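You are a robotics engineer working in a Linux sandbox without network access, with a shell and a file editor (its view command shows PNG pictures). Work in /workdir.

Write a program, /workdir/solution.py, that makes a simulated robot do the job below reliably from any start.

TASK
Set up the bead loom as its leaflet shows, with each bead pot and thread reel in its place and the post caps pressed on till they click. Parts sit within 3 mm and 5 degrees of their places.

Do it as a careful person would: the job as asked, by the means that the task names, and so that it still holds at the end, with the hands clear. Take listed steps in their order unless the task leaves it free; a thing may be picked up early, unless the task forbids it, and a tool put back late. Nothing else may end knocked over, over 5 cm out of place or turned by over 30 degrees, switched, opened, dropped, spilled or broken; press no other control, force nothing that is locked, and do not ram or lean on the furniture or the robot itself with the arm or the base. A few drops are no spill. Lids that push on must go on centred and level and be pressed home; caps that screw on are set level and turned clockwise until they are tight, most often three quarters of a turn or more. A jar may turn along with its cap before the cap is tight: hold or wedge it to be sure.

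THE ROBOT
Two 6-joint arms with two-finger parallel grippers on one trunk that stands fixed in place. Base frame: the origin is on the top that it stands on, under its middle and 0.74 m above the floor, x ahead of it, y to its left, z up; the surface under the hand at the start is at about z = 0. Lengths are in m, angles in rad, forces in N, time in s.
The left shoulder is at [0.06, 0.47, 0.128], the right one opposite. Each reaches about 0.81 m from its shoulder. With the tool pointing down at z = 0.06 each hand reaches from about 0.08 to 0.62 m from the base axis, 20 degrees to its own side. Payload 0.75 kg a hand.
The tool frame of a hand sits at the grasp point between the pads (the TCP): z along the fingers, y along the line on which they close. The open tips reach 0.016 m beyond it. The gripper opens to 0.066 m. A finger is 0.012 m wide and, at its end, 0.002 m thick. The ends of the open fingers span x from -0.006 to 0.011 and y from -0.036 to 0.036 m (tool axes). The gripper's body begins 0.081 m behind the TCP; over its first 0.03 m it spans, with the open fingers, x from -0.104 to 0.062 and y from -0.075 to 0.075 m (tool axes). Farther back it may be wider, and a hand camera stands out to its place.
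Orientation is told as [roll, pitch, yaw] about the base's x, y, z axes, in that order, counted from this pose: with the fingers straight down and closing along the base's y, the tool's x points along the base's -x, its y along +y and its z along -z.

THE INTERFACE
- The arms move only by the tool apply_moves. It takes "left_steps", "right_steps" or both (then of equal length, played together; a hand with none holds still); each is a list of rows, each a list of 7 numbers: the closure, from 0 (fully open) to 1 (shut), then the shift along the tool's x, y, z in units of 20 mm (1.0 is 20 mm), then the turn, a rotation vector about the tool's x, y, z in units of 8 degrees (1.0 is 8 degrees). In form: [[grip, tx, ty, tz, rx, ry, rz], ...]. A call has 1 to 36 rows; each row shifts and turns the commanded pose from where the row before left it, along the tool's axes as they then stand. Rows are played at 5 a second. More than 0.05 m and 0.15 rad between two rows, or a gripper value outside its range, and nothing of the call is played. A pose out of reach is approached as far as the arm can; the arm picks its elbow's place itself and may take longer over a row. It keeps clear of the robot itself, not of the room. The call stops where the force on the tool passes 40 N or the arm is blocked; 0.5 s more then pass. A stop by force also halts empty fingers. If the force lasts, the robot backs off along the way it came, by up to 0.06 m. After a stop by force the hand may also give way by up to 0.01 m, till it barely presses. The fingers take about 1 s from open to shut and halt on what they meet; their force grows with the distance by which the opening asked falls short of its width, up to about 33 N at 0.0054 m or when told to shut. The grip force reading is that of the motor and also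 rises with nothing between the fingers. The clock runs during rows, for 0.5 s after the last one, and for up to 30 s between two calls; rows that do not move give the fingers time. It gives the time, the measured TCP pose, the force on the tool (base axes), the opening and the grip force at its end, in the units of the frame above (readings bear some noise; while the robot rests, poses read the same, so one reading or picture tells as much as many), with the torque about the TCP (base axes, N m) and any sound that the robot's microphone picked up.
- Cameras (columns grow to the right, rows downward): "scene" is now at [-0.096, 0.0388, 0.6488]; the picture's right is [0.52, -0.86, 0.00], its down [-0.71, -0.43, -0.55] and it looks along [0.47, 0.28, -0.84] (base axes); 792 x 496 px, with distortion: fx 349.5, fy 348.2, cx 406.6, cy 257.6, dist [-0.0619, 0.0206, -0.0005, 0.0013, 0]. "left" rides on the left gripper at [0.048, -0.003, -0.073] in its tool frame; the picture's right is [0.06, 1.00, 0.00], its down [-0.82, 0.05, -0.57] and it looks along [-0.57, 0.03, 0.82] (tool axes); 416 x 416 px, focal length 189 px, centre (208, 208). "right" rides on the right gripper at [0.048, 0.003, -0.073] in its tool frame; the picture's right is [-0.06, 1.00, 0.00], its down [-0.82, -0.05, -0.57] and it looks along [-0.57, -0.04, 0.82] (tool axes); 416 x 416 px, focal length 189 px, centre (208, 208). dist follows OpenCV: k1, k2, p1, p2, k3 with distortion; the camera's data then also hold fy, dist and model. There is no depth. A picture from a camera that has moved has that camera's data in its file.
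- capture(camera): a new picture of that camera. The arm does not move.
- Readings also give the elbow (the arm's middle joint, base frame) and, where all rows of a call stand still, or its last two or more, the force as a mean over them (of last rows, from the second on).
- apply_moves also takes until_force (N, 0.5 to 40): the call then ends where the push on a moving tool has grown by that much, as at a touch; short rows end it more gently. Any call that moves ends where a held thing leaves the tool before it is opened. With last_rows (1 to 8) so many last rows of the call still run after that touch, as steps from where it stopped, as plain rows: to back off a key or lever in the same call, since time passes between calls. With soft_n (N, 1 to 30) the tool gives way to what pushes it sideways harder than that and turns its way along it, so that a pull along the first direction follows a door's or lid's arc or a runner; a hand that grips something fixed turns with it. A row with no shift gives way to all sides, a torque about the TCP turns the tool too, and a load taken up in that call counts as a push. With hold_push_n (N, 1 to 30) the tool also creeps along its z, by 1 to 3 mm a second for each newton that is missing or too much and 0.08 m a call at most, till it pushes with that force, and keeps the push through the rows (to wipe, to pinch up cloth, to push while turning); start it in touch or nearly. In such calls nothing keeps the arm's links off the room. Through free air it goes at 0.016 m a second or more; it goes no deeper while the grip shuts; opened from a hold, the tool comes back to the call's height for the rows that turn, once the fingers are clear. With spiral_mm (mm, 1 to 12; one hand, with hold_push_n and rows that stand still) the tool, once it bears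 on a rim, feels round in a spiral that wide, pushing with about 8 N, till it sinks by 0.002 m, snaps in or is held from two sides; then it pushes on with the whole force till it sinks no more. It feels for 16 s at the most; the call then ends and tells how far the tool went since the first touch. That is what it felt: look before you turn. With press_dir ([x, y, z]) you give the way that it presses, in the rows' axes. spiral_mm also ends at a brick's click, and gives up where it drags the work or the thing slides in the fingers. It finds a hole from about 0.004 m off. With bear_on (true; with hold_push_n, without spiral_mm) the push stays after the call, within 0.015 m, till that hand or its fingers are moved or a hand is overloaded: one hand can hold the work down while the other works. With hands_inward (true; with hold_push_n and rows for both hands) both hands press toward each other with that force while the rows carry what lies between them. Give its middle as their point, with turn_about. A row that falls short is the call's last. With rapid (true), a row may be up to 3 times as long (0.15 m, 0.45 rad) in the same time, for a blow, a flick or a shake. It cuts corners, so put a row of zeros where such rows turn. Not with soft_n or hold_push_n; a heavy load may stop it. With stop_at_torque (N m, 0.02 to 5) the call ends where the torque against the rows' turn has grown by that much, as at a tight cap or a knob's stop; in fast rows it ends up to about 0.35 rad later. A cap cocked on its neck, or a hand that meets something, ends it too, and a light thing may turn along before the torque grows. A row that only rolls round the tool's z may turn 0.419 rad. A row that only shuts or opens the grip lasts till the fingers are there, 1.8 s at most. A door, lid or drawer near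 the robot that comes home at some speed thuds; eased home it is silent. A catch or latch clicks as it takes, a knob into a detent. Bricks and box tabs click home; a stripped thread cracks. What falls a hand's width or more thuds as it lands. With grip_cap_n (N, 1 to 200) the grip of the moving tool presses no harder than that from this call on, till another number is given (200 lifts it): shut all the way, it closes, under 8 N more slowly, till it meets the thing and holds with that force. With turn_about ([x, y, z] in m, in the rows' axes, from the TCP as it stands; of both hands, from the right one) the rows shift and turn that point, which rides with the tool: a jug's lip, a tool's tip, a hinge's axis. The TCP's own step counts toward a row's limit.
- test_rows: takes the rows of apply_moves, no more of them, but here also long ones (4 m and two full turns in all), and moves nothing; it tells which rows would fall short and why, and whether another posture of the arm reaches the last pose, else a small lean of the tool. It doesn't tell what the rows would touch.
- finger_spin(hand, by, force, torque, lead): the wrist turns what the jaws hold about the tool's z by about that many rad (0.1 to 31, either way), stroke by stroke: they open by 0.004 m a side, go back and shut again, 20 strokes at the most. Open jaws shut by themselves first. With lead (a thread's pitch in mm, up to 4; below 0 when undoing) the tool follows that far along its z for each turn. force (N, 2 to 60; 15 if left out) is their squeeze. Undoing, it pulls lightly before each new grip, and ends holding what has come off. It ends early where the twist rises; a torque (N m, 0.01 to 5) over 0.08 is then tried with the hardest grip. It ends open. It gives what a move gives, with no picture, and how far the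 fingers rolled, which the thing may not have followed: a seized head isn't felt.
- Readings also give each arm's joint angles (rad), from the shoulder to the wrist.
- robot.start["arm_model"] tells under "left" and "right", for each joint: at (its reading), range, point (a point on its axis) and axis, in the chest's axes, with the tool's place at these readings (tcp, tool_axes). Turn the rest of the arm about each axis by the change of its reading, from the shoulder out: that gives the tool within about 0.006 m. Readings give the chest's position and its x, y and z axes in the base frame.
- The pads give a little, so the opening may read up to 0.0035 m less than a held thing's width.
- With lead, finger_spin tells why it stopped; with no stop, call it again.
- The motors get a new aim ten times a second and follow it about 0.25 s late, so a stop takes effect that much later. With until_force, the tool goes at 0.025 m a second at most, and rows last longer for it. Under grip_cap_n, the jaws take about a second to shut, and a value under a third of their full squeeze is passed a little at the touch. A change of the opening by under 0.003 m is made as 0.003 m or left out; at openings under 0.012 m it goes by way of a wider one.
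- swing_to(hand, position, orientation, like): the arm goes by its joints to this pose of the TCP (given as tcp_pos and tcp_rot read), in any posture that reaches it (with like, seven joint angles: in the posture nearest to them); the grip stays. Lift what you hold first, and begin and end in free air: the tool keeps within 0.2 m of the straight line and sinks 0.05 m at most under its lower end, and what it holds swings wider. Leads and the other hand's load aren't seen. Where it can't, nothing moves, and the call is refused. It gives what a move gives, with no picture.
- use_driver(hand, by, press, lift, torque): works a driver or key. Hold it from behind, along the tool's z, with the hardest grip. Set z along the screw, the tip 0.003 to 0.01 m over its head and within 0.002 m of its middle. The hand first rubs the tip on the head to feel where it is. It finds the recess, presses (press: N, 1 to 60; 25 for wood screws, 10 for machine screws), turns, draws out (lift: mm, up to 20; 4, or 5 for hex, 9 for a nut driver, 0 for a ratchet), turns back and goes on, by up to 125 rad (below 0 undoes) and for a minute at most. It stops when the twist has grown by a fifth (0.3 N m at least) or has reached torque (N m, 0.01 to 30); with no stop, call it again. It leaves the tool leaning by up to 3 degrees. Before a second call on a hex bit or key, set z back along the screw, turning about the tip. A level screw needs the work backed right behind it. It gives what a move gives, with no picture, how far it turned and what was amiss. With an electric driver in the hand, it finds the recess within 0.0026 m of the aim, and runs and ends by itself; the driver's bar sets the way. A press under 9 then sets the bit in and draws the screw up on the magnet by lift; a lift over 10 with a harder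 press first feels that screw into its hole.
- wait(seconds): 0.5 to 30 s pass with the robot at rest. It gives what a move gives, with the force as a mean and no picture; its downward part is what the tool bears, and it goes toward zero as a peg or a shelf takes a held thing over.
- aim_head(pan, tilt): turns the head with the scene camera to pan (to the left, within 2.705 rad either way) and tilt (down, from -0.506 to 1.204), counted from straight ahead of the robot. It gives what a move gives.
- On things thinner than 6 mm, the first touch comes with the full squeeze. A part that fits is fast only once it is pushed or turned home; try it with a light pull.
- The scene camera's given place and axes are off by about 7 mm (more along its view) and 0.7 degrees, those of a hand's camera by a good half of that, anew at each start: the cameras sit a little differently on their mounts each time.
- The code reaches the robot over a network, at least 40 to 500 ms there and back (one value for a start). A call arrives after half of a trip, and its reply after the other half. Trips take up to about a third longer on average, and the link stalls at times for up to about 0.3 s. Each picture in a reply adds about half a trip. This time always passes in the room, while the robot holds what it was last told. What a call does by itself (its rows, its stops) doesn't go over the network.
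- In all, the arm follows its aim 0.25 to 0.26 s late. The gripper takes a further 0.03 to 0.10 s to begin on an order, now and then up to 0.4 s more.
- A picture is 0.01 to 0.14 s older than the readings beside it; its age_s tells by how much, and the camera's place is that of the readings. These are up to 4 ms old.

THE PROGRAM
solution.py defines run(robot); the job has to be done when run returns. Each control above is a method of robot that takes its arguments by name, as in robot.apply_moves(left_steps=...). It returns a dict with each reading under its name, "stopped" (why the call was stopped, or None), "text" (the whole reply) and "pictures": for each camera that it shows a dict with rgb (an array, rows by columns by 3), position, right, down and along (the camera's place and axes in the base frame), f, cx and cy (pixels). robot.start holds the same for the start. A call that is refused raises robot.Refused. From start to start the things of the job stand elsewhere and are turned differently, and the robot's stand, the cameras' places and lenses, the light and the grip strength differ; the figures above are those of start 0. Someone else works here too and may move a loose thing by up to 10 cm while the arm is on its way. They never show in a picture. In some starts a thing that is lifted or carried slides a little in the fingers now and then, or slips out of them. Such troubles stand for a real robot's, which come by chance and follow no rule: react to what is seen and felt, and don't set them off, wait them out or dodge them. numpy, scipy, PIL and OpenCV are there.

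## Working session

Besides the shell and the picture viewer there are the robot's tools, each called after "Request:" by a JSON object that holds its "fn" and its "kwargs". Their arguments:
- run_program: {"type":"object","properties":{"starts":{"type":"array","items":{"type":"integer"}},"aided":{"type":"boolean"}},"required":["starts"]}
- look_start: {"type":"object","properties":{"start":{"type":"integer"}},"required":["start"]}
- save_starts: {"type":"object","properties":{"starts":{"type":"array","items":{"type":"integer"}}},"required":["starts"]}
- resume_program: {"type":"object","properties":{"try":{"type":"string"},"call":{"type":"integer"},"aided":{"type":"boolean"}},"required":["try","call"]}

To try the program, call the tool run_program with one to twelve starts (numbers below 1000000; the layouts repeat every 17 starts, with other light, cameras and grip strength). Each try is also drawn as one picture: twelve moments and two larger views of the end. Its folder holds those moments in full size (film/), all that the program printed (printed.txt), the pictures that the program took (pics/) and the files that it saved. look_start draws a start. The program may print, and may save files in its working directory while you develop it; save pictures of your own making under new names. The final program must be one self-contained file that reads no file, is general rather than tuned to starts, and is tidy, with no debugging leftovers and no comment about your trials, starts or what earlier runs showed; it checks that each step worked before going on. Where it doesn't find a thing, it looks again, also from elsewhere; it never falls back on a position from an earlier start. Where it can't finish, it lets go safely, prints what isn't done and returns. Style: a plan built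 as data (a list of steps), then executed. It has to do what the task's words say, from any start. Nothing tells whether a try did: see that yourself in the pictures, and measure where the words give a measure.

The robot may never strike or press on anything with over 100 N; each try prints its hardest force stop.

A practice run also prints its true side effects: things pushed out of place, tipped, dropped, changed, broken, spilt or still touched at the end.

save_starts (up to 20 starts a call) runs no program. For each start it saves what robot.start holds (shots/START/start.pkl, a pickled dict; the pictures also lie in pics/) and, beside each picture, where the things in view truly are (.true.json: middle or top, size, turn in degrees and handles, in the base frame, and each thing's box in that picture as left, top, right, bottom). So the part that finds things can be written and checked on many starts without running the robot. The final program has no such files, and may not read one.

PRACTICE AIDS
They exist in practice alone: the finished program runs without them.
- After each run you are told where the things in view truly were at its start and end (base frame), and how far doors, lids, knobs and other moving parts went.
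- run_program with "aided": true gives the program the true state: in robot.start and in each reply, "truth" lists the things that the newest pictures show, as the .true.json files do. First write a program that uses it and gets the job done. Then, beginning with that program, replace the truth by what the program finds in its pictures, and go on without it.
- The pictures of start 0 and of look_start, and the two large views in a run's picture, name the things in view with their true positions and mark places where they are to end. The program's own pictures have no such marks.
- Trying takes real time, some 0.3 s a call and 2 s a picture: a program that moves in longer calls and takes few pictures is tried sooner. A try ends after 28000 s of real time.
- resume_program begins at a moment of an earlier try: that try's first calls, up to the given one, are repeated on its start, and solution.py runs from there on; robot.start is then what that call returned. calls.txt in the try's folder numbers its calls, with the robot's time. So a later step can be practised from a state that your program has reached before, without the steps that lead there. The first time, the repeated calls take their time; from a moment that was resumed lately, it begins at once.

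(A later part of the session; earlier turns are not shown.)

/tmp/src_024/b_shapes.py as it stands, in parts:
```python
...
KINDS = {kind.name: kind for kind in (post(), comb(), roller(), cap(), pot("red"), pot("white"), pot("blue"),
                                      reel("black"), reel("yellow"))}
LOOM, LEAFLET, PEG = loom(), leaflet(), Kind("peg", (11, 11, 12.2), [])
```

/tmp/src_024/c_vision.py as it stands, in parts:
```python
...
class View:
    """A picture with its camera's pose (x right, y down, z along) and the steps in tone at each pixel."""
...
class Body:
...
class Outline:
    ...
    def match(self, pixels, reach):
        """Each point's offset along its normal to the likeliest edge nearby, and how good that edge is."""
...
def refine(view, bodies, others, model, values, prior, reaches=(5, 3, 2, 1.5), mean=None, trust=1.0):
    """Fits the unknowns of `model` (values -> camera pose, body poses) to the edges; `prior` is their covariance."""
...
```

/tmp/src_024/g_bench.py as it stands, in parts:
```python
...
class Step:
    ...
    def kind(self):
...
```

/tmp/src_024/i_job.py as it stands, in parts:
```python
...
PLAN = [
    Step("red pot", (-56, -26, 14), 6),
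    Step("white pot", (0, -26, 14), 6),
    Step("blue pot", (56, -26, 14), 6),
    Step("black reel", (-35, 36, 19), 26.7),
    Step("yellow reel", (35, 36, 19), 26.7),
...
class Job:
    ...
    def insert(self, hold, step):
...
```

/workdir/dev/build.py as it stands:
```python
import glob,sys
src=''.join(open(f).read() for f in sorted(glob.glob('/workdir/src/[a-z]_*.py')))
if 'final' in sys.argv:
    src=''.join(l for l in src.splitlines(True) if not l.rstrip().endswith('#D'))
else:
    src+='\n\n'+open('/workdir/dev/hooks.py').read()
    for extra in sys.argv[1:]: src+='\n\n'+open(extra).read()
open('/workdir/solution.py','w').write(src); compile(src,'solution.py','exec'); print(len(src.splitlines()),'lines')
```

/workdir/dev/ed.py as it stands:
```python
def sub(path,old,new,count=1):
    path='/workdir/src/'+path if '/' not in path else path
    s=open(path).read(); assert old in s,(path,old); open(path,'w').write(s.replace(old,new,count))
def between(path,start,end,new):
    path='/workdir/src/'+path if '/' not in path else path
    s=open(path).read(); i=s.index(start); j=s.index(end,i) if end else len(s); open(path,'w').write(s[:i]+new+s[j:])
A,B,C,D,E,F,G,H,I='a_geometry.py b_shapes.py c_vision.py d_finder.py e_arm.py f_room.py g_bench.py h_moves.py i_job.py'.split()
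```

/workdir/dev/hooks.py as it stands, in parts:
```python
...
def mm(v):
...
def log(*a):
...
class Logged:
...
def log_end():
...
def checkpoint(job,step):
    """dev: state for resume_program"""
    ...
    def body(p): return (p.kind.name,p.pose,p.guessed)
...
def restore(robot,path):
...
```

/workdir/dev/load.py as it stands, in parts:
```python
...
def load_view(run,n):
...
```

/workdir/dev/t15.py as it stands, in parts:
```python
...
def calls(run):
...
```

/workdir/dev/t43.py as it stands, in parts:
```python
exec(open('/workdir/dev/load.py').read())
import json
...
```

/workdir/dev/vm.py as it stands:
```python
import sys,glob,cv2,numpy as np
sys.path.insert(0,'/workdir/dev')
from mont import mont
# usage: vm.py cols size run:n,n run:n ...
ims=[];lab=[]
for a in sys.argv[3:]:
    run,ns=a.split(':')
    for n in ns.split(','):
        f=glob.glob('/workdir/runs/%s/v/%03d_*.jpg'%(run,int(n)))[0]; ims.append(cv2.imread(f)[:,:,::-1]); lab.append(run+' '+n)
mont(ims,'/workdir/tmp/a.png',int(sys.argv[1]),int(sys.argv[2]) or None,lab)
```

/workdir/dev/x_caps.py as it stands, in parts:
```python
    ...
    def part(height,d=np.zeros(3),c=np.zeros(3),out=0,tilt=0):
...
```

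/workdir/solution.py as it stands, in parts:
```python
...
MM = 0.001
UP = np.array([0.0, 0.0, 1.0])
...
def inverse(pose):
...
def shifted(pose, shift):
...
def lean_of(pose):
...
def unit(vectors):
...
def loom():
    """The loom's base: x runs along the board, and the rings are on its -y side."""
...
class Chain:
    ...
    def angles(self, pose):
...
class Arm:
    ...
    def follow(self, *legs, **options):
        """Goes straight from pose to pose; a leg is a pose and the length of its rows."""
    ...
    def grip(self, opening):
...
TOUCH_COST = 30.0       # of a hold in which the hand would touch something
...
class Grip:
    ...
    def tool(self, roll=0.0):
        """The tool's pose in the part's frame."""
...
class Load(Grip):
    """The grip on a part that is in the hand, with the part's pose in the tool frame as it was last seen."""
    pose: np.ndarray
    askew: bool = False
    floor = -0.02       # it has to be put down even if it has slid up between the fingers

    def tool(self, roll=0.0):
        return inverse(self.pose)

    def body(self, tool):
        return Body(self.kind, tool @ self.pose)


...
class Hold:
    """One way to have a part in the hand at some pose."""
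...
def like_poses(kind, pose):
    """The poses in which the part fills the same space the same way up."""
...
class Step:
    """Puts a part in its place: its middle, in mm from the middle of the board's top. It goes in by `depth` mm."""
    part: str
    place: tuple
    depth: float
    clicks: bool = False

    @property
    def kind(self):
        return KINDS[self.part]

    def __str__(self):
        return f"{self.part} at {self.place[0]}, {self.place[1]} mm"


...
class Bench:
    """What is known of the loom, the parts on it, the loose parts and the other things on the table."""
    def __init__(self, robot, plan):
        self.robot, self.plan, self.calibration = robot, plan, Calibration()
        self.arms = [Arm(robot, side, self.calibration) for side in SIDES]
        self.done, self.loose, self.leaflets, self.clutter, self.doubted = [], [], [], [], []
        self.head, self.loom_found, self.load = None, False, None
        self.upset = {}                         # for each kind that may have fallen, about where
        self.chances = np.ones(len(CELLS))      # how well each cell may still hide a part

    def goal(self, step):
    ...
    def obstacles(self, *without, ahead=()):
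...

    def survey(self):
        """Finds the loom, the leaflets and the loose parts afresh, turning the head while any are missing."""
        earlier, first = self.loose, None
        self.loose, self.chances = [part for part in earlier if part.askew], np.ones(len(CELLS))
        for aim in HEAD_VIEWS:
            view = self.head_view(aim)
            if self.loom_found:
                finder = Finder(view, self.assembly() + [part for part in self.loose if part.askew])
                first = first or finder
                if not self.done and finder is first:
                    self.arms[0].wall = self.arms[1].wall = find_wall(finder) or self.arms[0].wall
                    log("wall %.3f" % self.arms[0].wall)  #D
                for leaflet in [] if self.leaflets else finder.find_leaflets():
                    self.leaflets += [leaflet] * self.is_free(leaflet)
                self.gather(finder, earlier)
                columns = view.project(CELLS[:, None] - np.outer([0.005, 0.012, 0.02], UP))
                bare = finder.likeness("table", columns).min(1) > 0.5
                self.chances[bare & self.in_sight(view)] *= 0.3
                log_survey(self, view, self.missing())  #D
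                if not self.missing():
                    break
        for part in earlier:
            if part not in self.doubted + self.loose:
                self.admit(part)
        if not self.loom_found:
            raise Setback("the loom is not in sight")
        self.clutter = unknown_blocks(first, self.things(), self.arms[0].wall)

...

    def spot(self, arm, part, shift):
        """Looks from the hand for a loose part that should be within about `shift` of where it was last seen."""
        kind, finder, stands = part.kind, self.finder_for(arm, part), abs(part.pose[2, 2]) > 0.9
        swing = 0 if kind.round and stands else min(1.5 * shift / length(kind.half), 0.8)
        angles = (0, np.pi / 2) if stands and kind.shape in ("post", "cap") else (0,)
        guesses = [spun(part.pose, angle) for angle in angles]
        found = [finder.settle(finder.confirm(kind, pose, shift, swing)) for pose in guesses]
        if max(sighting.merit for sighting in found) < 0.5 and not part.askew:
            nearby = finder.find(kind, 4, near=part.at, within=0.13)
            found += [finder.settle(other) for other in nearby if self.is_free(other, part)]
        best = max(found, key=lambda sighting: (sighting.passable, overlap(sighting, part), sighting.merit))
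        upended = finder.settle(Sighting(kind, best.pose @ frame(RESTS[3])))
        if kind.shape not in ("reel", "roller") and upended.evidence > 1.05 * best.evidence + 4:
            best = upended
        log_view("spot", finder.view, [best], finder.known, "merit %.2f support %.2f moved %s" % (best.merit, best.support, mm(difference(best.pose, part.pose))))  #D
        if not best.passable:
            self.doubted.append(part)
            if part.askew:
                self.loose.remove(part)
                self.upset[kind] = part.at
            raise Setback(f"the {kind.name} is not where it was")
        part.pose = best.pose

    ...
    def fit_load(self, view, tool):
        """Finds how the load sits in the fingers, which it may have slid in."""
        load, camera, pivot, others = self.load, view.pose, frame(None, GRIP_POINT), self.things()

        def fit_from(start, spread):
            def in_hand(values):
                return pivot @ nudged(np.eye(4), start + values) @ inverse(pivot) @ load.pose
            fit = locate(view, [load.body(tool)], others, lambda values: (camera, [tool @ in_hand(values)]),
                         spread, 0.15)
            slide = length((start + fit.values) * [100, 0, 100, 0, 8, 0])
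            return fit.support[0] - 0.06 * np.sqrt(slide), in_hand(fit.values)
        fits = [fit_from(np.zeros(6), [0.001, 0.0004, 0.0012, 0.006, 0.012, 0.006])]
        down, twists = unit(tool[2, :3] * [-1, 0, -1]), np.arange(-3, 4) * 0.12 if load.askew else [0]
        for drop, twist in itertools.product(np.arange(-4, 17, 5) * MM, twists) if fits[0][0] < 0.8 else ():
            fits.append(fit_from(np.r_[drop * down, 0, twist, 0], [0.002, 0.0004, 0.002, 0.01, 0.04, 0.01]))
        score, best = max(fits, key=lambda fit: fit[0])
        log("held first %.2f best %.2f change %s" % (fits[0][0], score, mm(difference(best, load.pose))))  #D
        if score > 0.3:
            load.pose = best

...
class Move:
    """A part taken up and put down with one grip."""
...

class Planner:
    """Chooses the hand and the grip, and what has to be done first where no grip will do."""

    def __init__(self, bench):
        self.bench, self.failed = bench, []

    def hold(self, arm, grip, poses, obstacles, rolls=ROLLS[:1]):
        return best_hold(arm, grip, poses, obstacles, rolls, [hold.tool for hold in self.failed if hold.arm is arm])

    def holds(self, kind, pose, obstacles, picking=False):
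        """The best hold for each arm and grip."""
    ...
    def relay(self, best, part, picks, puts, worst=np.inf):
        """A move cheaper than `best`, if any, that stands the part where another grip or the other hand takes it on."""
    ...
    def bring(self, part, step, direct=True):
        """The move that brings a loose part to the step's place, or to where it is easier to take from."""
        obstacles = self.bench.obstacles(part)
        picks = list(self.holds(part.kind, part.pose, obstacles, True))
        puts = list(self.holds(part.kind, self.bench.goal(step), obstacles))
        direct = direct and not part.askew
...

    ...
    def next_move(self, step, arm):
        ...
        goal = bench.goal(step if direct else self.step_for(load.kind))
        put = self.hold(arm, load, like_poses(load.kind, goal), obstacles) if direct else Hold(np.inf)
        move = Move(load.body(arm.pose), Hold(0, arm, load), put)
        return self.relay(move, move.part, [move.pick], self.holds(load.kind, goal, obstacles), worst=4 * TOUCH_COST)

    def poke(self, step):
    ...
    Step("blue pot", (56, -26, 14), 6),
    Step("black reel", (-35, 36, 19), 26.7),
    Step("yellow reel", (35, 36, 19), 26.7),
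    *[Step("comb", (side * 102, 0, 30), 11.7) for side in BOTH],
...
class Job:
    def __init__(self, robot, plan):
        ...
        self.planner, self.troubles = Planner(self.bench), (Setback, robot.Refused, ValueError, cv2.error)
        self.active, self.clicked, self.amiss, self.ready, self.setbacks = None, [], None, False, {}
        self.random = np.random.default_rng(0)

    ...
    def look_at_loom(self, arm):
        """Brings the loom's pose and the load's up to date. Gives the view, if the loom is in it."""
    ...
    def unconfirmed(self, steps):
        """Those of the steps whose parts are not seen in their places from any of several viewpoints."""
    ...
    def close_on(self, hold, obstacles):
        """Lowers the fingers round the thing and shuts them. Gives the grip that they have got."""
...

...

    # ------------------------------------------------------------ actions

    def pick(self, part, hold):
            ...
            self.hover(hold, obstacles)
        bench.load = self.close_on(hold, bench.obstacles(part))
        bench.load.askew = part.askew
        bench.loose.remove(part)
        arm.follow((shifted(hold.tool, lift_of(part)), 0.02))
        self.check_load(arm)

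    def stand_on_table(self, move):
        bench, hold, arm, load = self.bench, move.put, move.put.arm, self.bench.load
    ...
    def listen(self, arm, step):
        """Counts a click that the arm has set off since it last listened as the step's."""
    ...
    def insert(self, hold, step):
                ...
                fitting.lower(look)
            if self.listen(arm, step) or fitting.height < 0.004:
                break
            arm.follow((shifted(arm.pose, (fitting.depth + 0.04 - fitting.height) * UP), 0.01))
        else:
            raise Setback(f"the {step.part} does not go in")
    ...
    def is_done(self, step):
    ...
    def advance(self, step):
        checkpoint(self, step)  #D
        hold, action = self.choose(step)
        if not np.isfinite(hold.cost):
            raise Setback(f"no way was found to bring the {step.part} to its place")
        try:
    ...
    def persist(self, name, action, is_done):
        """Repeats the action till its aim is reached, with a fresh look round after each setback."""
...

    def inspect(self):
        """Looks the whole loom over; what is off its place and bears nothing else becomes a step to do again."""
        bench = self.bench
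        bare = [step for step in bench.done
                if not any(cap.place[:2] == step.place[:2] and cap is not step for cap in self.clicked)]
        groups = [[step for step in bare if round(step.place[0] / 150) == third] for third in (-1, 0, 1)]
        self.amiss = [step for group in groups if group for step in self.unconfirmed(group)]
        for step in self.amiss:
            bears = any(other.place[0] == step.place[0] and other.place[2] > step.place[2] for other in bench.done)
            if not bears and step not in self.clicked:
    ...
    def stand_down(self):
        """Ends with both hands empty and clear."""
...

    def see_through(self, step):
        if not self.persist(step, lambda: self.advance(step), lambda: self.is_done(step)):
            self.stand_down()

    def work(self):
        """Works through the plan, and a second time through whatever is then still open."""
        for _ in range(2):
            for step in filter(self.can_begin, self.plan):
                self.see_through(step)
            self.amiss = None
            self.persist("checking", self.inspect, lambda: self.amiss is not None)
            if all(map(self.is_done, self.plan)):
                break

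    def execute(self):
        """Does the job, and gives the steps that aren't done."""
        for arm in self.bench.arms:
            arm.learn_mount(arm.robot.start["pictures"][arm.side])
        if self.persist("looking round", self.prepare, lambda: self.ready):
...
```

View /workdir/runs/024_start70/film.png

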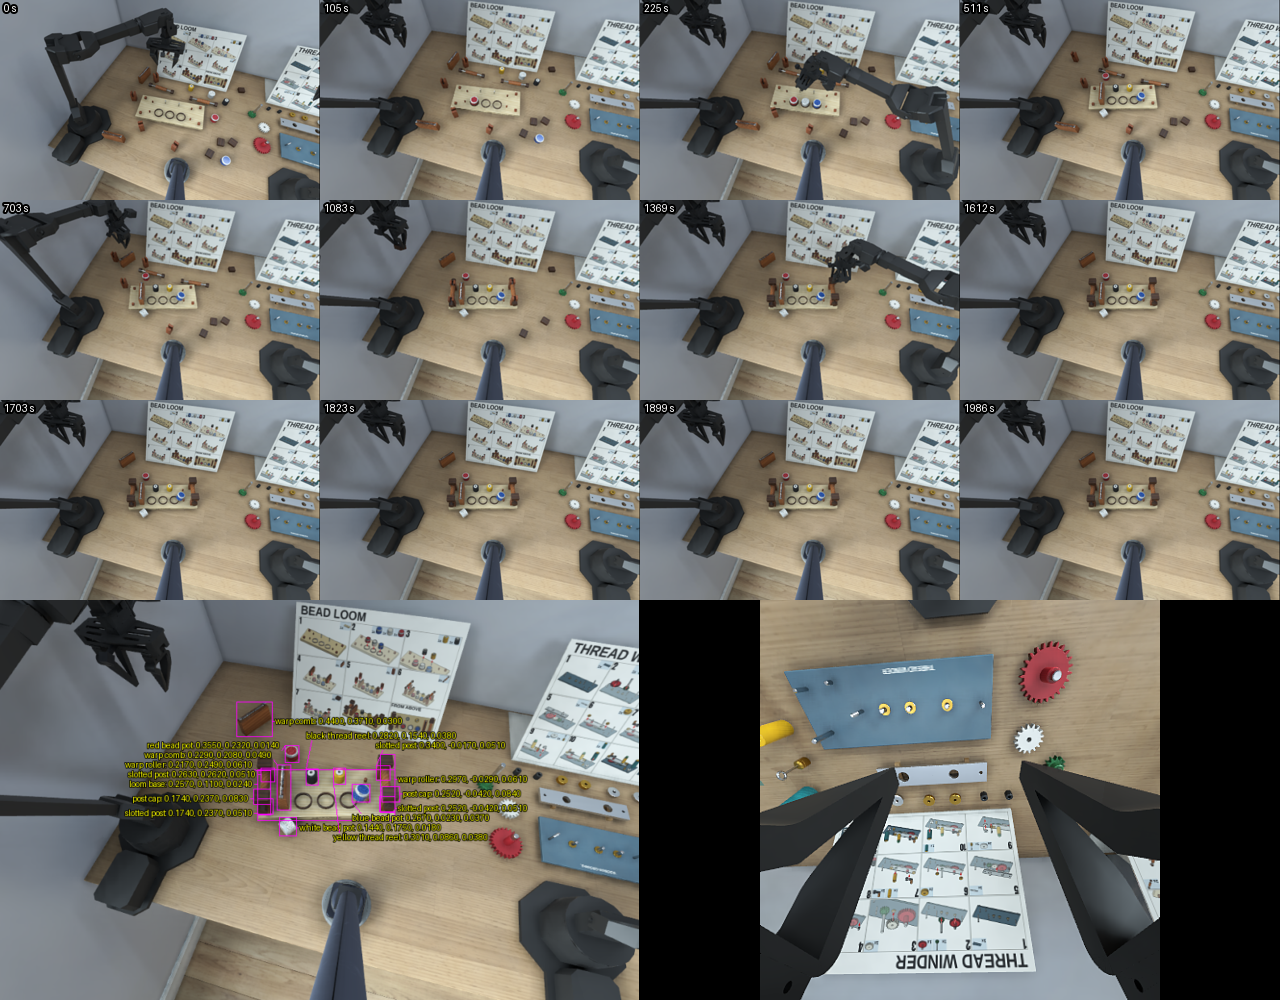

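```bash
cd /workdir; cat dev/t15.py | head -20; python3 - <<'EOF'
import pickle,numpy as np
f=open('runs/024_start70/calls.pkl','rb'); st=pickle.load(f); C=[]
while True:
    try: C.append(pickle.load(f))
    except EOFError: break
for i in range(115,141):
    n,k,r,a=C[i-1]
    T={t['name']:t for t in r.get('truth') or []}
    s=' '.join('%s %s z%s y%.0f'%(x.split()[0],np.int32(np.array(T[x]['centre'])*1000)[:2],np.int32(np.array(T[x]['foot_top_z'])*1000),T[x]['yaw']) for x in('loom base','black thread reel','red bead pot') if x in T)
    print(i,n[:6],{a:b for a,b in k.items() if 'steps' not in a and a!='press_dir'},len(k.get('right_steps',[])),np.int32(np.array(r.get('right_tcp_pos',[0]))*1000),r.get('right_contact_force'),r.get('right_width'),r.get('heard',''),s)
EOF
python3 dev/vm.py 3 420 024_start70:29,30,31,32,33,34
```

```text
import pickle,sys,numpy as np
def calls(run):
    f=open('/workdir/runs/%s/calls.pkl'%run,'rb'); out=[]
    while True:
        try: out.append(pickle.load(f))
        except Exception: break
    return out[0],out[1:]
if __name__=='__main__':
  for run in sys.argv[1:]:
    s,C=calls(run)
    for i,(name,k,r,aim) in enumerate(C):
        if r.get('stopped') and 'block' in r['stopped']:
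            side='left' if 'left_steps' in k or k.get('hand')=='left' else 'right'
            print(run,i+1,side,r['stopped'][:90],np.round(r[side+'_joint angles'],3),np.round(r[side+'_elbow'],3),np.round(r[side+'_tcp_pos'],3),np.round(r[side+'_tcp_rot'],2))
115 captur {'camera': 'right'} 0 [0] None None  loom [244  91] z[ 0 47] y-83 black [274 130] z[51 90] y179 red [212 143] z[19 47] y-104
116 apply_ {} 1 [272 127  77] [2.5, 7.2, 2.1] 0.0275  loom [244  91] z[ 0 47] y-83 black [275 130] z[47 85] y179 red [212 143] z[19 47] y-104
117 apply_ {} 1 [272 127  77] [0.9, 4.0, 1.9] 0.0275  loom [244  91] z[ 0 47] y-83 black [275 130] z[47 85] y179 red [212 143] z[19 47] y-104
118 apply_ {} 4 [272 129  75] [1.7, 5.8, 13.3] 0.0275  loom [244  91] z[ 0 47] y-83 black [276 132] z[45 85] y179 red [212 143] z[19 47] y-104
119 apply_ {'hold_push_n': 8, 'spiral_mm': 3} 6 [272 131  68] [-1.1, -2.7, 0.9] 0.0275  loom [244  91] z[ 0 47] y-83 black [276 134] z[36 81] y178 red [212 143] z[19 47] y-104
120 apply_ {'until_force': 6} 14 [272 131  68] [-1.9, -5.1, 1.3] 0.0275  loom [244  91] z[ 0 47] y-83 black [276 134] z[36 81] y178 red [212 143] z[19 47] y-104
121 apply_ {} 5 [274 132 124] [1.2, 3.8, -3.4] 0.0275  loom [246  91] z[ 0 47] y-84 black [277 135] z[ 92 136] y178 red [214 144] z[19 47] y-103
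122 captur {'camera': 'right'} 0 [0] None None  loom [246  91] z[ 0 47] y-84 black [277 135] z[ 93 137] y178 red [214 144] z[19 47] y-103
123 swing_ {'hand': 'right', 'position': [0.2749, 0.1322, 0.124], 'orientation': [0.10499999999999998, 0.4339999999999997, -1.6349999999999998], 'like': [1.223, 0.78, 0.0, 0.777, 0.017, 1.14, 2.876]} 0 [274 131 121] [1.7, 3.1, 3.5] 0.0275  loom [246  91] z[ 0 47] y-84 black [276 135] z[ 88 133] y178 red [214 144] z[19 47] y-103
124 apply_ {} 1 [272 123 104] [5.6, 17.9, 0.8] 0.0275  loom [246  91] z[ 0 47] y-84 black [274 126] z[ 72 117] y178 red [214 144] z[19 47] y-103
125 apply_ {} 5 [272 123  95] [1.9, 6.7, 2.5] 0.0275  loom [246  91] z[ 0 47] y-84 black [275 126] z[ 62 108] y178 red [214 144] z[19 47] y-103
126 apply_ {} 3 [273 123  88] [1.0, 5.4, 3.0] 0.0275  loom [246  91] z[ 0 47] y-84 black [276 126] z[ 56 101] y178 red [214 144] z[19 47] y-103
127 captur {'camera': 'right'} 0 [0] None None  loom [246  91] z[ 0 47] y-84 black [276 126] z[ 56 101] y178 red [214 144] z[19 47] y-103
128 apply_ {} 1 [274 123  88] [0.3, 0.6, 2.9] 0.0275  loom [246  91] z[ 0 47] y-84 black [277 126] z[ 55 101] y178 red [214 144] z[19 47] y-103
129 apply_ {} 2 [274 125  84] [1.1, 2.1, 3.1] 0.0275  loom [246  91] z[ 0 47] y-84 black [278 127] z[52 97] y178 red [214 144] z[19 47] y-103
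130 apply_ {} 4 [274 125  77] [2.9, 7.9, 13.4] 0.0275  loom [246  91] z[ 0 47] y-84 black [278 127] z[45 90] y178 red [214 144] z[19 47] y-103
131 apply_ {} 10 [274 129  67] [2.6, 8.8, 13.5] 0.0275  loom [245  90] z[ 0 47] y-84 black [278 132] z[35 79] y178 red [214 143] z[19 47] y-103
132 apply_ {'hold_push_n': 8, 'spiral_mm': 3} 6 [273 126  59] [-0.4, 0.3, 0.6] 0.0275  loom [245  89] z[ 0 47] y-84 black [277 128] z[29 70] y179 red [214 142] z[19 47] y-103
133 apply_ {'until_force': 6} 7 [273 126  58] [-2.7, -3.3, -0.2] 0.0275  loom [245  89] z[ 0 47] y-84 black [278 129] z[29 70] y179 red [214 142] z[19 47] y-103
134 apply_ {} 7 [274 124  94] [2.9, 6.4, -12.8] 0.0275  loom [247  92] z[ -3 102] y-84 black [276 127] z[ 64 105] y178 red [215 144] z[44 80] y-103
135 captur {'camera': 'right'} 0 [0] None None  loom [247  92] z[ -3 102] y-84 black [276 127] z[ 64 105] y178 red [215 144] z[45 81] y-103
136 apply_ {} 2 [274 125  96] [3.0, 8.5, -12.0] 0.0275  loom [247  93] z[ -3 104] y-84 black [276 128] z[ 65 107] y178 red [215 145] z[45 82] y-103
137 apply_ {} 3 [275 124 152] [-4.8, -14.4, -11.0] 0.0275  loom [253 102] z[ -3 193] y-78 black [277 127] z[118 166] y176 red [216 146] z[ 96 140] y-99
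138 swing_ {'hand': 'right', 'position': [0.2758, 0.124, 0.1528], 'orientation': [0.10699999999999976, 0.41000000000000014, -1.6280000000000001], 'like': [1.218, 0.771, 0.0, 0.688, 0.014, 1.26, 2.868]} 0 [275 123 140] [0.9, 2.4, -1.7] 0.0275  loom [255  97] z[ -3 170] y-75 black [277 126] z[106 154] y176 red [216 141] z[ 80 124] y-95
139 apply_ {} 30 [ 269 -475  271] [6.6, 0.0, 2.9] 0.0275  loom [257 110] z[ 0 47] y-74 black [ 270 -471] z[239 279] y-81 red [283 224] z[19 55] y98
140 captur {'camera': 'scene'} 0 [0] None None  loom [257 110] z[ 0 47] y-74 black [ 269 -471] z[238 279] y-81 red [283 224] z[19 55] y98
```

View /workdir/tmp/a.png

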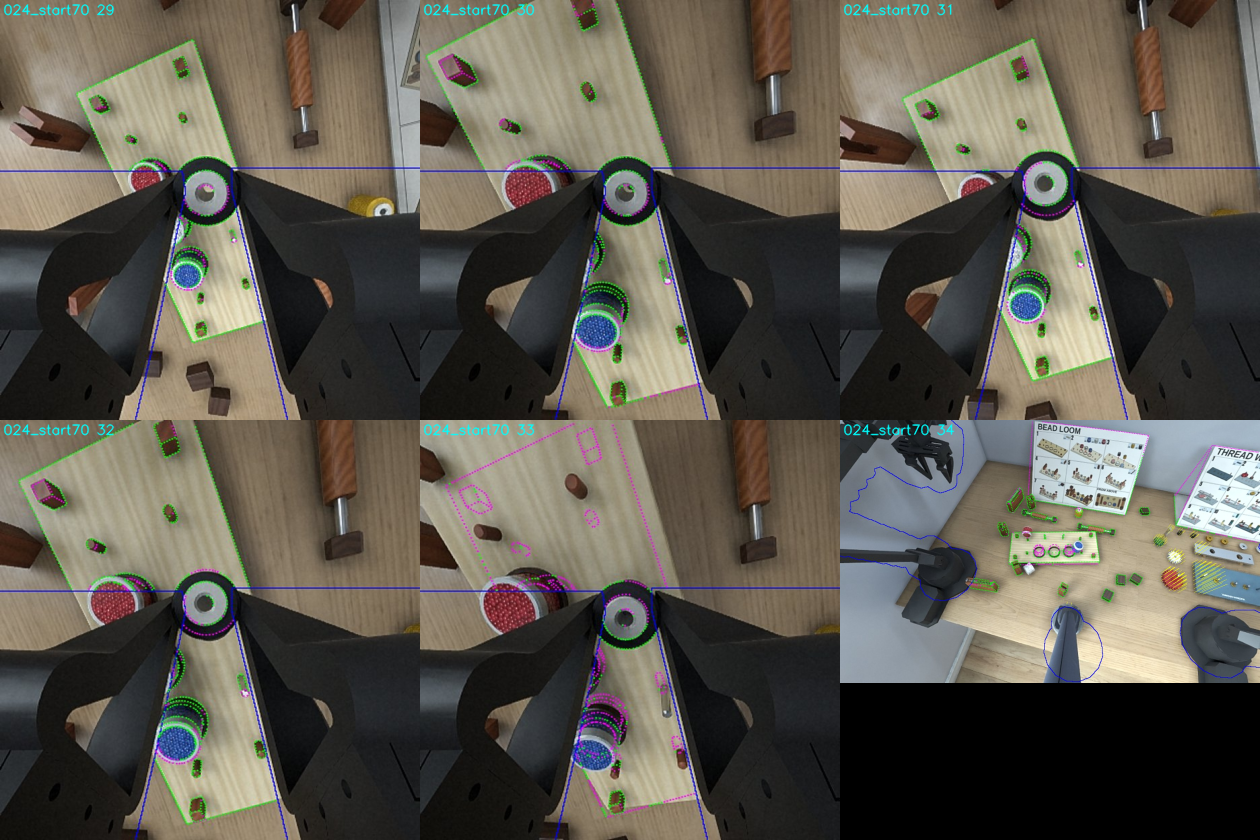

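```bash
cd /workdir; cat > dev/t40.py <<'EOF'
"""insertion statistics from logs"""
import glob,re,sys,collections,pickle,numpy as np
sys.path.insert(0,'/workdir/dev')
from t15 import calls
rows=[]
for run in sorted(sum((glob.glob('/workdir/runs/%s_start*'%r) for r in sys.argv[1].split(',')),[])):
    name=run.split('/')[-1]; s,C=calls(name); cur=None
    for l in open(run+'/log.txt'):
        m=re.match(r' *(\d+) c(\d+) (.*)',l)
        if not m: continue
        c,t=int(m[2]),m[3]
        if t.startswith('== '): kind=t[3:].split(' at ')[0].split()[-1]
        if t.startswith('at entry'):
            k=C[c-1][1]; side='left' if 'left_steps' in k else 'right'
            if cur is None or cur['done']: cur=dict(run=name,c=c,kind=kind,side=side,bend=C[c-1][2][side+'_joint angles'][3],ev=[],done=False); rows.append(cur)
            cur['ev'].append('A')
        if cur and not cur['done']:
            if t.startswith(('entered','spiral')):
                v=[float(x) for x in re.findall(r'-?\d+\.\d',t)[:3]]; cur['ev'].append('%s(%.0f,%.0f)'%(t[0],np.hypot(*v[:2]),v[2]))
            if t.startswith(('let go','SETBACK')): cur['done']=True; cur['ev'].append(t[:3])
tab=collections.defaultdict(lambda:[0,0,0])
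for r in rows:
    key=(r['kind'],r['side'],'far' if r['bend']<1.0 else 'near'); tab[key][0]+=1; tab[key][1]+=any(e[0]=='s' for e in r['ev']); tab[key][2]+=r['ev'].count('A')>1 or r['ev'][-1]=='SET'
for k in sorted(tab): print(k,'n %d spiral %d retry %d'%tuple(tab[k]))
for r in rows:
    if r['ev'].count('A')>1 or r['ev'][-1]=='SET' or len(sys.argv)>2 and r['kind']==sys.argv[2] and any(e[0]=='s' for e in r['ev']): print(r['run'],r['c'],r['kind'],r['side'],'%.2f'%r['bend'],' '.join(r['ev']))
EOF
python3 dev/t40.py 019,021,022,023,024 reel
```

```text
('comb', 'left', 'near') n 74 spiral 15 retry 1
('comb', 'right', 'near') n 4 spiral 0 retry 0
('post', 'left', 'near') n 154 spiral 39 retry 0
('post', 'right', 'near') n 6 spiral 2 retry 0
('pot', 'left', 'near') n 48 spiral 9 retry 0
('pot', 'right', 'far') n 20 spiral 10 retry 0
('pot', 'right', 'near') n 51 spiral 25 retry 3
('reel', 'left', 'near') n 71 spiral 9 retry 0
('reel', 'right', 'far') n 3 spiral 2 retry 1
('reel', 'right', 'near') n 7 spiral 5 retry 0
('roller', 'left', 'far') n 5 spiral 3 retry 0
('roller', 'left', 'near') n 53 spiral 7 retry 1
('roller', 'right', 'near') n 22 spiral 6 retry 2
019_start36 117 reel right 0.96 A e(0,24) s(2,-1) let
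019_start37 233 reel left 1.83 A e(1,24) s(0,1) let
019_start40 113 reel right 1.25 A e(0,26) s(1,0) let
019_start41 360 roller right 1.76 A e(1,20) e(2,5) s(6,4) A e(0,21) e(1,2) let
021_start44 114 reel right 1.01 A e(1,28) s(2,4) let
021_start45 379 roller right 1.17 A e(1,27) s(4,6) A e(2,26) s(1,0) let
021_start49 166 reel left 1.55 A e(0,26) s(4,-0) let
022_start50 90 pot right 1.10 A e(2,4) s(8,4) A e(0,4) s(2,3) let
022_start50 126 reel right 1.03 A e(1,27) s(1,-0) let
022_start54 218 reel left 2.06 A e(1,27) s(0,0) let
022_start55 138 reel left 1.44 A e(2,25) s(1,-1) let
022_start60 141 reel left 1.54 A e(1,26) s(1,-0) let
023_start61 41 pot right 1.01 A e(3,8) s(3,8) A e(1,8) s(4,2) let
023_start61 151 reel left 1.23 A e(0,24) s(4,-1) let
023_start62 117 reel left 1.81 A e(2,26) s(2,-1) let
023_start65 197 reel left 1.55 A e(1,26) s(1,-1) let
023_start66 41 pot right 1.02 A e(2,8) s(0,6) A e(2,8) s(9,7) A e(4,8) s(3,8) A e(3,8) s(4,3) let
023_start67 116 reel right 1.00 A e(2,26) s(3,-0) let
023_start69 238 reel left 1.99 A e(2,26) s(2,-0) let
024_start68 382 roller left 1.68 A e(2,26) s(4,20) A e(1,29) s(2,28) A e(2,26) s(1,1) let
024_start70 117 reel right 0.88 A e(2,27) s(4,20) A e(2,23) e(6,13) s(2,5) SET
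024_start70 218 comb left 2.09 A e(3,15) s(7,10) A e(3,11) s(2,-3) let
024_start74 114 reel right 1.26 A e(1,27) s(1,1) let
```

```bash
cd /workdir; ls runs/024_start70/cp | head -14 | tr '\n' ' '; ls dev/x_*; cat dev/x_resume.py 2>/dev/null; grep -n "def load_view" -A16 dev/load.py | cut -c1-220; cat > dev/t41.py <<'EOF'
"""support of placed parts in head surveys"""
exec(open('/workdir/dev/load.py').read())
import os
for run in sorted(sum((glob.glob('/workdir/runs/%s_start*'%r) for r in sys.argv[1].split(',')),[])):
    for f in sorted(glob.glob(run+'/v/*_survey.pkl')):
        n=int(os.path.basename(f)[:3]); d=pickle.load(open(f,'rb'))
        if d['dist'] is None: continue
        names=[k for k,p in d['bodies']]; 
        if 'leaflet' not in names: continue
        k=names.index('leaflet')
        if k<2: continue
        view=View(dict(rgb=cv2.imdecode(d['png'],1),f=d['focal'][0],fy=d['focal'][1],cx=d['centre'][0]+.5,cy=d['centre'][1]+.5,dist=d['dist'],right=d['pose'][:3,0],down=d['pose'][:3,1],along=d['pose'][:3,2],position=d['pose'][:3,3]))
        view.hidden=cv2.imdecode(d['hidden'],0)
        B=[Body({'loom':LOOM,'leaflet':LEAFLET}.get(k) or KINDS[k],p) for k,p in d['bodies']]; poses=[b.pose for b in B[:k]]
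        fit=refine(view,B[:k],[b for b in B[k:] if b.kind is not LEAFLET],lambda v:(view.pose,poses),[0.0],[1.0],(2,))
        o=np.argsort(fit.support)[:3]
        print(run[-11:],n,k-1,' '.join('%s %.2f/%d'%(B[i].kind.name,fit.support[i],fit.seen[i]) for i in o))
EOF
python3 dev/t41.py 022,023,024 | awk '{k=$1; c[k]++; if(c[k]<=4) print}'
```

```text
0022.pkl 0033.pkl 0046.pkl 0058.pkl 0071.pkl 0083.pkl 0097.pkl 0109.pkl 0140.pkl 0149.pkl 0162.pkl 0175.pkl 0186.pkl 0199.pkl dev/x_caps.py
dev/x_drop.py
dev/x_drop2.py
dev/x_probe.py
33:def load_view(run,n):
34-    d=pickle.load(open(glob.glob('/workdir/runs/%s/v/%03d_*.pkl'%(run,n))[0],'rb')); T=d['told']
35-    v=View(dict(rgb=cv2.imdecode(d['png'],1),f=d['focal'][0],fy=d['focal'][1],cx=d['centre'][0]+.5,cy=d['centre'][1]+.5,dist=d['dist'],right=T[:3,0],down=T[:3,1],along=T[:3,2],position=T[:3,3]),d['pose'])
36-    v.hidden=cv2.imdecode(d['hidden'],0)
37-    return v,[Body(ALLK[k],p) for k,p in d['bodies']],[Body(ALLK[k],p) for k,p in d['others']],d
38-def views_of(run,tag): return [int(os.path.basename(f)[:3]) for f in sorted(glob.glob('/workdir/runs/%s/v/*_%s.pkl'%(run,tag)))]
022_start51 46 5 blue pot 0.72/127 yellow reel 0.82/96 loom 0.87/685
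022_start51 47 5 blue pot 0.72/155 yellow reel 0.84/118 loom 0.90/888
022_start51 48 5 blue pot 0.73/127 yellow reel 0.78/90 loom 0.87/757
022_start51 110 12 comb 0.65/313 roller 0.72/165 post 0.75/110
022_start52 48 4 blue pot 0.83/98 loom 0.85/654 red pot 0.89/90
022_start52 49 4 blue pot 0.81/103 loom 0.89/702 red pot 0.89/111
022_start52 50 4 blue pot 0.82/102 red pot 0.86/86 loom 0.86/679
022_start52 74 6 loom 0.83/595 yellow reel 0.84/56 blue pot 0.84/98
022_start53 21 1 loom 0.88/777 red pot 0.89/93
022_start53 24 1 loom 0.87/779 red pot 0.88/90
022_start53 27 1 loom 0.88/779 red pot 0.88/90
022_start54 31 3 blue pot 0.76/131 red pot 0.83/124 loom 0.85/792
022_start54 32 3 blue pot 0.75/140 red pot 0.84/150 loom 0.87/882
022_start54 33 3 blue pot 0.73/132 red pot 0.81/119 loom 0.85/749
022_start54 54 4 blue pot 0.77/133 red pot 0.82/122 loom 0.83/769
022_start55 83 12 loom 0.73/398 yellow reel 0.75/66 post 0.76/79
022_start55 84 12 loom 0.72/430 post 0.74/88 roller 0.77/131
022_start55 85 12 loom 0.71/415 post 0.75/78 post 0.76/83
022_start55 97 13 post 0.69/84 roller 0.70/121 loom 0.71/398
022_start60 92 12 roller 0.70/134 post 0.75/87 loom 0.77/488
022_start60 93 12 roller 0.67/155 loom 0.77/501 blue pot 0.80/139
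022_start60 94 12 roller 0.68/135 post 0.76/89 loom 0.78/507
023_start61 55 7 blue pot 0.74/138 yellow reel 0.81/82 loom 0.86/691
023_start61 56 7 blue pot 0.76/142 yellow reel 0.85/96 red pot 0.90/147
023_start61 57 7 blue pot 0.73/148 yellow reel 0.85/93 loom 0.86/725
023_start62 58 7 yellow reel 0.81/65 blue pot 0.83/95 loom 0.84/565
023_start62 59 7 yellow reel 0.66/67 comb 0.67/207 blue pot 0.85/100
023_start62 60 7 comb 0.73/258 blue pot 0.81/105 black reel 0.82/63
023_start63 55 7 yellow reel 0.67/61 loom 0.81/570 blue pot 0.83/99
023_start63 56 7 yellow reel 0.78/71 blue pot 0.79/105 loom 0.82/611
023_start63 57 7 blue pot 0.79/107 loom 0.82/584 yellow reel 0.83/72
023_start64 66 8 loom 0.78/502 comb 0.79/246 yellow reel 0.81/58
023_start64 67 8 loom 0.74/511 yellow reel 0.75/69 blue pot 0.78/97
023_start64 68 8 loom 0.75/521 yellow reel 0.75/64 comb 0.80/250
023_start65 26 2 loom 0.84/753 red pot 0.88/88 white pot 0.99/20
023_start65 29 2 loom 0.84/756 red pot 0.88/88 white pot 0.99/20
023_start65 30 2 white pot 0.73/29 loom 0.80/796 red pot 0.89/117
023_start65 31 2 red pot 0.69/93 loom 0.84/770 white pot 0.99/19
023_start66 122 16 post 0.70/56 cap 0.71/59 loom 0.77/396
023_start66 123 16 cap 0.38/65 comb 0.42/250 post 0.46/12
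023_start66 124 16 post 0.72/28 loom 0.72/408 cap 0.76/72
023_start67 89 13 post 0.75/103 roller 0.77/165 post 0.78/108
023_start67 90 13 roller 0.67/166 post 0.68/74 white pot 0.73/41
023_start67 91 13 roller 0.63/139 post 0.75/107 blue pot 0.76/147
023_start69 48 3 blue pot 0.79/118 loom 0.81/750 red pot 0.83/108
023_start69 49 3 blue pot 0.75/129 loom 0.82/828 red pot 0.83/136
023_start69 50 3 blue pot 0.76/133 loom 0.81/778 red pot 0.81/112
023_start69 107 11 loom 0.72/466 blue pot 0.77/117 yellow reel 0.79/70
024_start68 47 5 blue pot 0.76/122 yellow reel 0.82/85 loom 0.89/661
024_start70 34 3 red pot 0.02/98 blue pot 0.07/101 white pot 0.11/23
024_start70 62 6 red pot 0.01/100 blue pot 0.06/101 white pot 0.12/21
024_start70 65 6 red pot 0.00/97 blue pot 0.06/101 white pot 0.11/21
024_start70 69 6 red pot 0.00/97 blue pot 0.07/101 white pot 0.12/21
024_start74 73 10 loom 0.69/501 blue pot 0.73/108 yellow reel 0.80/90
```

```bash
cd /workdir; cat > dev/e1.py <<'EOF'
import sys
sys.path.insert(0,'dev')
from ed import *
sub(F,'''    askew: bool = False
    floor = -0.02 ''','''    askew: bool = False     # it has to be stood on the table before it goes to its place
    jolted: bool = False    # it may have turned in the fingers
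    floor = -0.02     ''')
sub(G,'''    """Puts a part in its place: its middle, in mm from the middle of the board's top. It goes in by `depth` mm."""
    part: str
    place: tuple
    depth: float
    clicks: bool = False
''','''    """Puts a part in its place; lengths are in mm."""
    part: str
    place: tuple            # its middle, from the middle of the board's top
    depth: float            # how far it goes in
    drop: float = 4         # from how far above its place it slides home by itself
    clicks: bool = False
''')
sub(G,'''        self.upset = {}    ''','''        self.suspects = []                      # done steps whose parts the head has not seen in their places
        self.upset = {}    ''')
sub(G,'''    def survey(self):''','''    def gaps_in_assembly(self, view):
        """The done steps whose parts a view should show and does not."""
        assembly = self.assembly()
        poses = [body.pose for body in assembly]
        fit = refine(view, assembly, self.loose, lambda values: (view.pose, poses), [0.0], [1.0], (2,))
        return list(itertools.compress(self.done, ((fit.support < 0.35) & (fit.seen > 15))[1:]))

    def survey(self):''')
sub(G,'''                first = first or finder
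''','''                if not first:
                    first, self.suspects = finder, self.gaps_in_assembly(view)
''')
sub(G,'''            self.doubted.append(part)
            if part.askew:
                self.loose.remove(part)
                self.upset[kind] = part.at
            raise''','''            self.doubt(part)
            raise''')
sub(G,'''    def spot(self, arm''','''    def doubt(self, part):
        """Notes that a loose part is not where it was taken to be."""
        self.doubted.append(part)
        if part.askew:
            self.loose.remove(part)
            self.upset[part.kind] = part.at

    def spot(self, arm''')
sub(G,'''        down, twists = unit(tool[2, :3] * [-1, 0, -1]), np.arange(-3, 4) * 0.12 if load.askew else [0]
''','''        down, twists = unit(tool[2, :3] * [-1, 0, -1]), np.arange(-3, 4) * 0.12 if load.askew or load.jolted else [0]
''')
sub(H,'''class Planner:''','''def steadied(put):
    """Adds to the cost of fitting a reel with a stretched arm, which shakes enough to wedge it on its pin."""
    if put.arm and put.grip.kind.shape == "reel":
        put.cost += 10 * max(1.4 - put.arm.chain.angles(put.tool)[2], 0)
    return put


class Planner:''')
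sub(H,"puts = list(self.holds(part.kind, self.bench.goal(step), obstacles))","puts = list(map(steadied, self.holds(part.kind, self.bench.goal(step), obstacles)))")
sub(H,'''        put = self.hold(arm, load, like_poses(load.kind, goal), obstacles) if direct else Hold(np.inf)
        move = Move(load.body(arm.pose), Hold(0, arm, load), put)
        return self.relay(move, move.part, [move.pick], self.holds(load.kind, goal, obstacles), worst=4 * TOUCH_COST)
''','''        put = steadied(self.hold(arm, load, like_poses(load.kind, goal), obstacles)) if direct else Hold(np.inf)
        move = Move(load.body(arm.pose), Hold(0, arm, load), put)
        puts = map(steadied, self.holds(load.kind, goal, obstacles))
        return self.relay(move, move.part, [move.pick], puts, worst=4 * TOUCH_COST)
''')
sub(I,'''    Step("black reel", (-35, 36, 19), 26.7),
    Step("yellow reel", (35, 36, 19), 26.7),''','''    Step("black reel", (-35, 36, 19), 26.7, drop=17),
    Step("yellow reel", (35, 36, 19), 26.7, drop=17),''')
sub(I,'''        self.active, self.clicked, self.amiss, self.ready, self.setbacks = None, [], None, False, {}
''','''        self.active, self.ready, self.amiss = None, False, None
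        self.clicked, self.put_off, self.setbacks = [], [], {}
''')
sub(I,'''    # ------------------------------------------------------------ actions
''','''    def draw_out(self, arm, height):
        """Lifts the load off the loom. If it is wedged, so that the loom comes up too, both are put down again."""
        start, self.bench.load.jolted = arm.pose, True
        arm.follow((shifted(start, height * UP), 0.01))
        free = self.look_at_loom(arm) is not None
        if not free:
            arm.follow((start, 0.004), may_stop=True)
        return free

    # ------------------------------------------------------------ actions
''')
sub(I,'''        bench.load = self.close_on(hold, bench.obstacles(part))
''','''        try:
            bench.load = self.close_on(hold, bench.obstacles(part))
        except Setback:
            if part.guessed:
                bench.doubt(part)
            raise
''')
sub(I,'''            if self.listen(arm, step) or fitting.height < 0.004:
                break
            arm.follow((shifted(arm.pose, (fitting.depth + 0.04 - fitting.height) * UP), 0.01))
''','''            is_in = self.listen(arm, step) or fitting.height < step.drop * MM
            if is_in or not self.draw_out(arm, fitting.depth + 0.04 - fitting.height):
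                break
''')
sub(I,'''        checkpoint(self, step)  #D
''','''        checkpoint(self, step)  #D
        if self.bench.suspects and not self.bench.load:
            return self.inspect(self.bench.suspects)
''')
sub(I,'''    def inspect(self):
        """Looks the whole loom over; what is off its place and bears nothing else becomes a step to do again."""
        bench = self.bench
        bare = [step for step in bench.done
''','''    def next_step(self):
        open_steps = (step for step in self.plan if not self.is_done(step) and step not in self.put_off)
        return next(filter(self.can_begin, open_steps), None)

    def inspect(self, steps):
        """Looks the steps' parts over; what is off its place and bears nothing else becomes a step to do again."""
        bench = self.bench
        bare = [step for step in steps
''')
sub(I,'''        self.amiss = [step for group in groups if group for step in self.unconfirmed(group)]
''','''        self.amiss = [step for group in groups if group for step in self.unconfirmed(group)]
        bench.suspects = []
''')
between(I,'    def see_through(','    def execute(','''    def see_through(self, step):
        """Works at the step for as long as it is the next one; if that leads nowhere, it is put off."""
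        if step and not self.persist(step, lambda: self.advance(step), lambda: self.next_step() is not step):
            self.put_off.append(step)
            self.stand_down()

    def work(self):
        """Works through the plan, and a second time through whatever is then still open."""
        for _ in range(2):
            self.put_off = []
            for _ in range(2 * len(self.plan)):
                self.see_through(self.next_step())
            self.amiss = None
            self.persist("checking", lambda: self.inspect(self.bench.done), lambda: self.amiss is not None)
            if all(map(self.is_done, self.plan)):
                break

''')
EOF
python3 dev/e1.py; python3 dev/build.py final; python3 dev/unused.py; awk 'length>120' solution.py
cat > dev/t42.py <<'EOF'
"""in-hand fit with twists on saved views: run view_before view_after"""
exec(open('/workdir/dev/load.py').read()); exec(open('/workdir/dev/hooks.py').read()); log=print
run=sys.argv[1]
v0,B0,_,d0=load_view(run,int(sys.argv[2])); pose=inverse(d0['tool'])@B0[0].pose; ims=[]
for jolted in (False,True):
  p=pose
  for n in sys.argv[3:]:
    v,B,_,d=load_view(run,int(n))
    b=Bench.__new__(Bench); b.things=lambda:B[1:]
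    b.load=Load(B[0].kind,np.eye(3),0.029,np.zeros(3),0,0,p,False,jolted); t=time.time(); b.fit_load(v,d['tool']); p=b.load.pose
    print('   %.1fs'%(time.time()-t),'tilt %.0f'%np.degrees(lean_of(d['tool']@p)))
EOF
python3 dev/t42.py 024_start70 30 31 32
```

```text
2420 lines
never loaded ['_', 'run']
tool {'roll'}
tool {'roll'}
undefined set()
held first 0.15 best 0.53 change [2.8 -0.1 2.4 | -0.0 -1.3 -0.0]
   0.1s tilt 1
held first 0.54 best 0.54 change [-0.6 -0.1 1.2 | -0.0 -0.1 -0.0]
   0.1s tilt 1
held first 0.15 best 0.69 change [1.0 -0.1 1.6 | -0.1 -7.8 -0.0]
   0.5s tilt 6
held first 0.77 best 0.77 change [-0.2 -0.0 0.3 | -0.0 -0.0 -0.0]
   0.5s tilt 7
```

```bash
cd /workdir; cat > dev/x_resume.py <<'EOF'
def run(robot):
    early=robot.start['clock']<250
    robot=Logged(robot); job=restore(robot,'/workdir/runs/024_start70/cp/%s.pkl'%('0109' if early else '0140'))
    if early: globals()['steadied']=lambda put:put
    else: job.survey()
    job.plan=PLAN[:4 if early else 5]
    job.work(); job.stand_down()
    print([str(s) for s in job.plan if not job.is_done(s)]); log_end()
EOF
python3 dev/build.py dev/x_resume.py
```

```text
2559 lines
```

Request:
{"fn": "resume_program", "kwargs": {"try": "024_start70", "call": 140, "aided": true}}

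```text
start 70: the program ran to its end; ended at 896 s after 336 calls; force stops 0; side effects: none; picture: runs/025_start70/film.png
truly, at the start (base frame, m): loom base middle [0.264, 0.112, 0.024], turned -83.0 degrees; slotted post middle [0.276, 0.323, 0.032], turned -76.0 degrees; slotted post middle [0.13, 0.213, 0.032], turned -144.0 degrees; slotted post middle [0.439, 0.26, 0.032], turned -41.0 degrees; slotted post middle [0.092, 0.037, 0.032], turned -18.0 degrees; warp roller middle [0.391, 0.21, 0.012], turned -3.0 degrees; warp comb middle [0.439, 0.332, 0.03], turned -100.0 degrees; warp roller middle [0.382, -0.033, 0.012], turned 2.0 degrees; warp comb middle [0.042, 0.311, 0.03], turned -174.0 degrees; red bead pot middle [0.297, -0.107, 0.014], turned 33.0 degrees; white bead pot middle [0.439, -0.067, 0.014], turned 97.0 degrees; blue bead pot middle [0.109, -0.184, 0.014], turned -4.0 degrees; black thread reel middle [0.412, -0.147, 0.019], turned 46.0 degrees; yellow thread reel middle [0.443, 0.05, 0.019], turned 78.0 degrees; post cap middle [0.187, -0.155, 0.008], turned -175.0 degrees; post cap middle [0.203, -0.208, 0.008], turned 68.0 degrees
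truly, at the end (base frame, m): loom base middle [0.257, 0.11, 0.024], turned -74.0 degrees; slotted post middle [0.276, 0.323, 0.032], turned -76.0 degrees; slotted post middle [0.13, 0.213, 0.032], turned -144.0 degrees; slotted post middle [0.439, 0.26, 0.032], turned -41.0 degrees; slotted post middle [0.092, 0.037, 0.032], turned -18.0 degrees; warp roller middle [0.391, 0.21, 0.012], turned -3.0 degrees; warp comb middle [0.439, 0.332, 0.03], turned -100.0 degrees; warp roller middle [0.382, -0.033, 0.012], turned 2.0 degrees; warp comb middle [0.042, 0.311, 0.03], turned -174.0 degrees; red bead pot middle [0.217, 0.157, 0.033], turned -65.0 degrees; white bead pot middle [0.232, 0.103, 0.033], turned -117.0 degrees; blue bead pot middle [0.247, 0.048, 0.033], turned -9.0 degrees; black thread reel middle [0.282, 0.153, 0.038], turned -175.0 degrees; yellow thread reel middle [0.301, 0.086, 0.038], turned 76.0 degrees; post cap middle [0.187, -0.155, 0.008], turned -175.0 degrees; post cap middle [0.203, -0.208, 0.008], turned 68.0 degrees
[]
```

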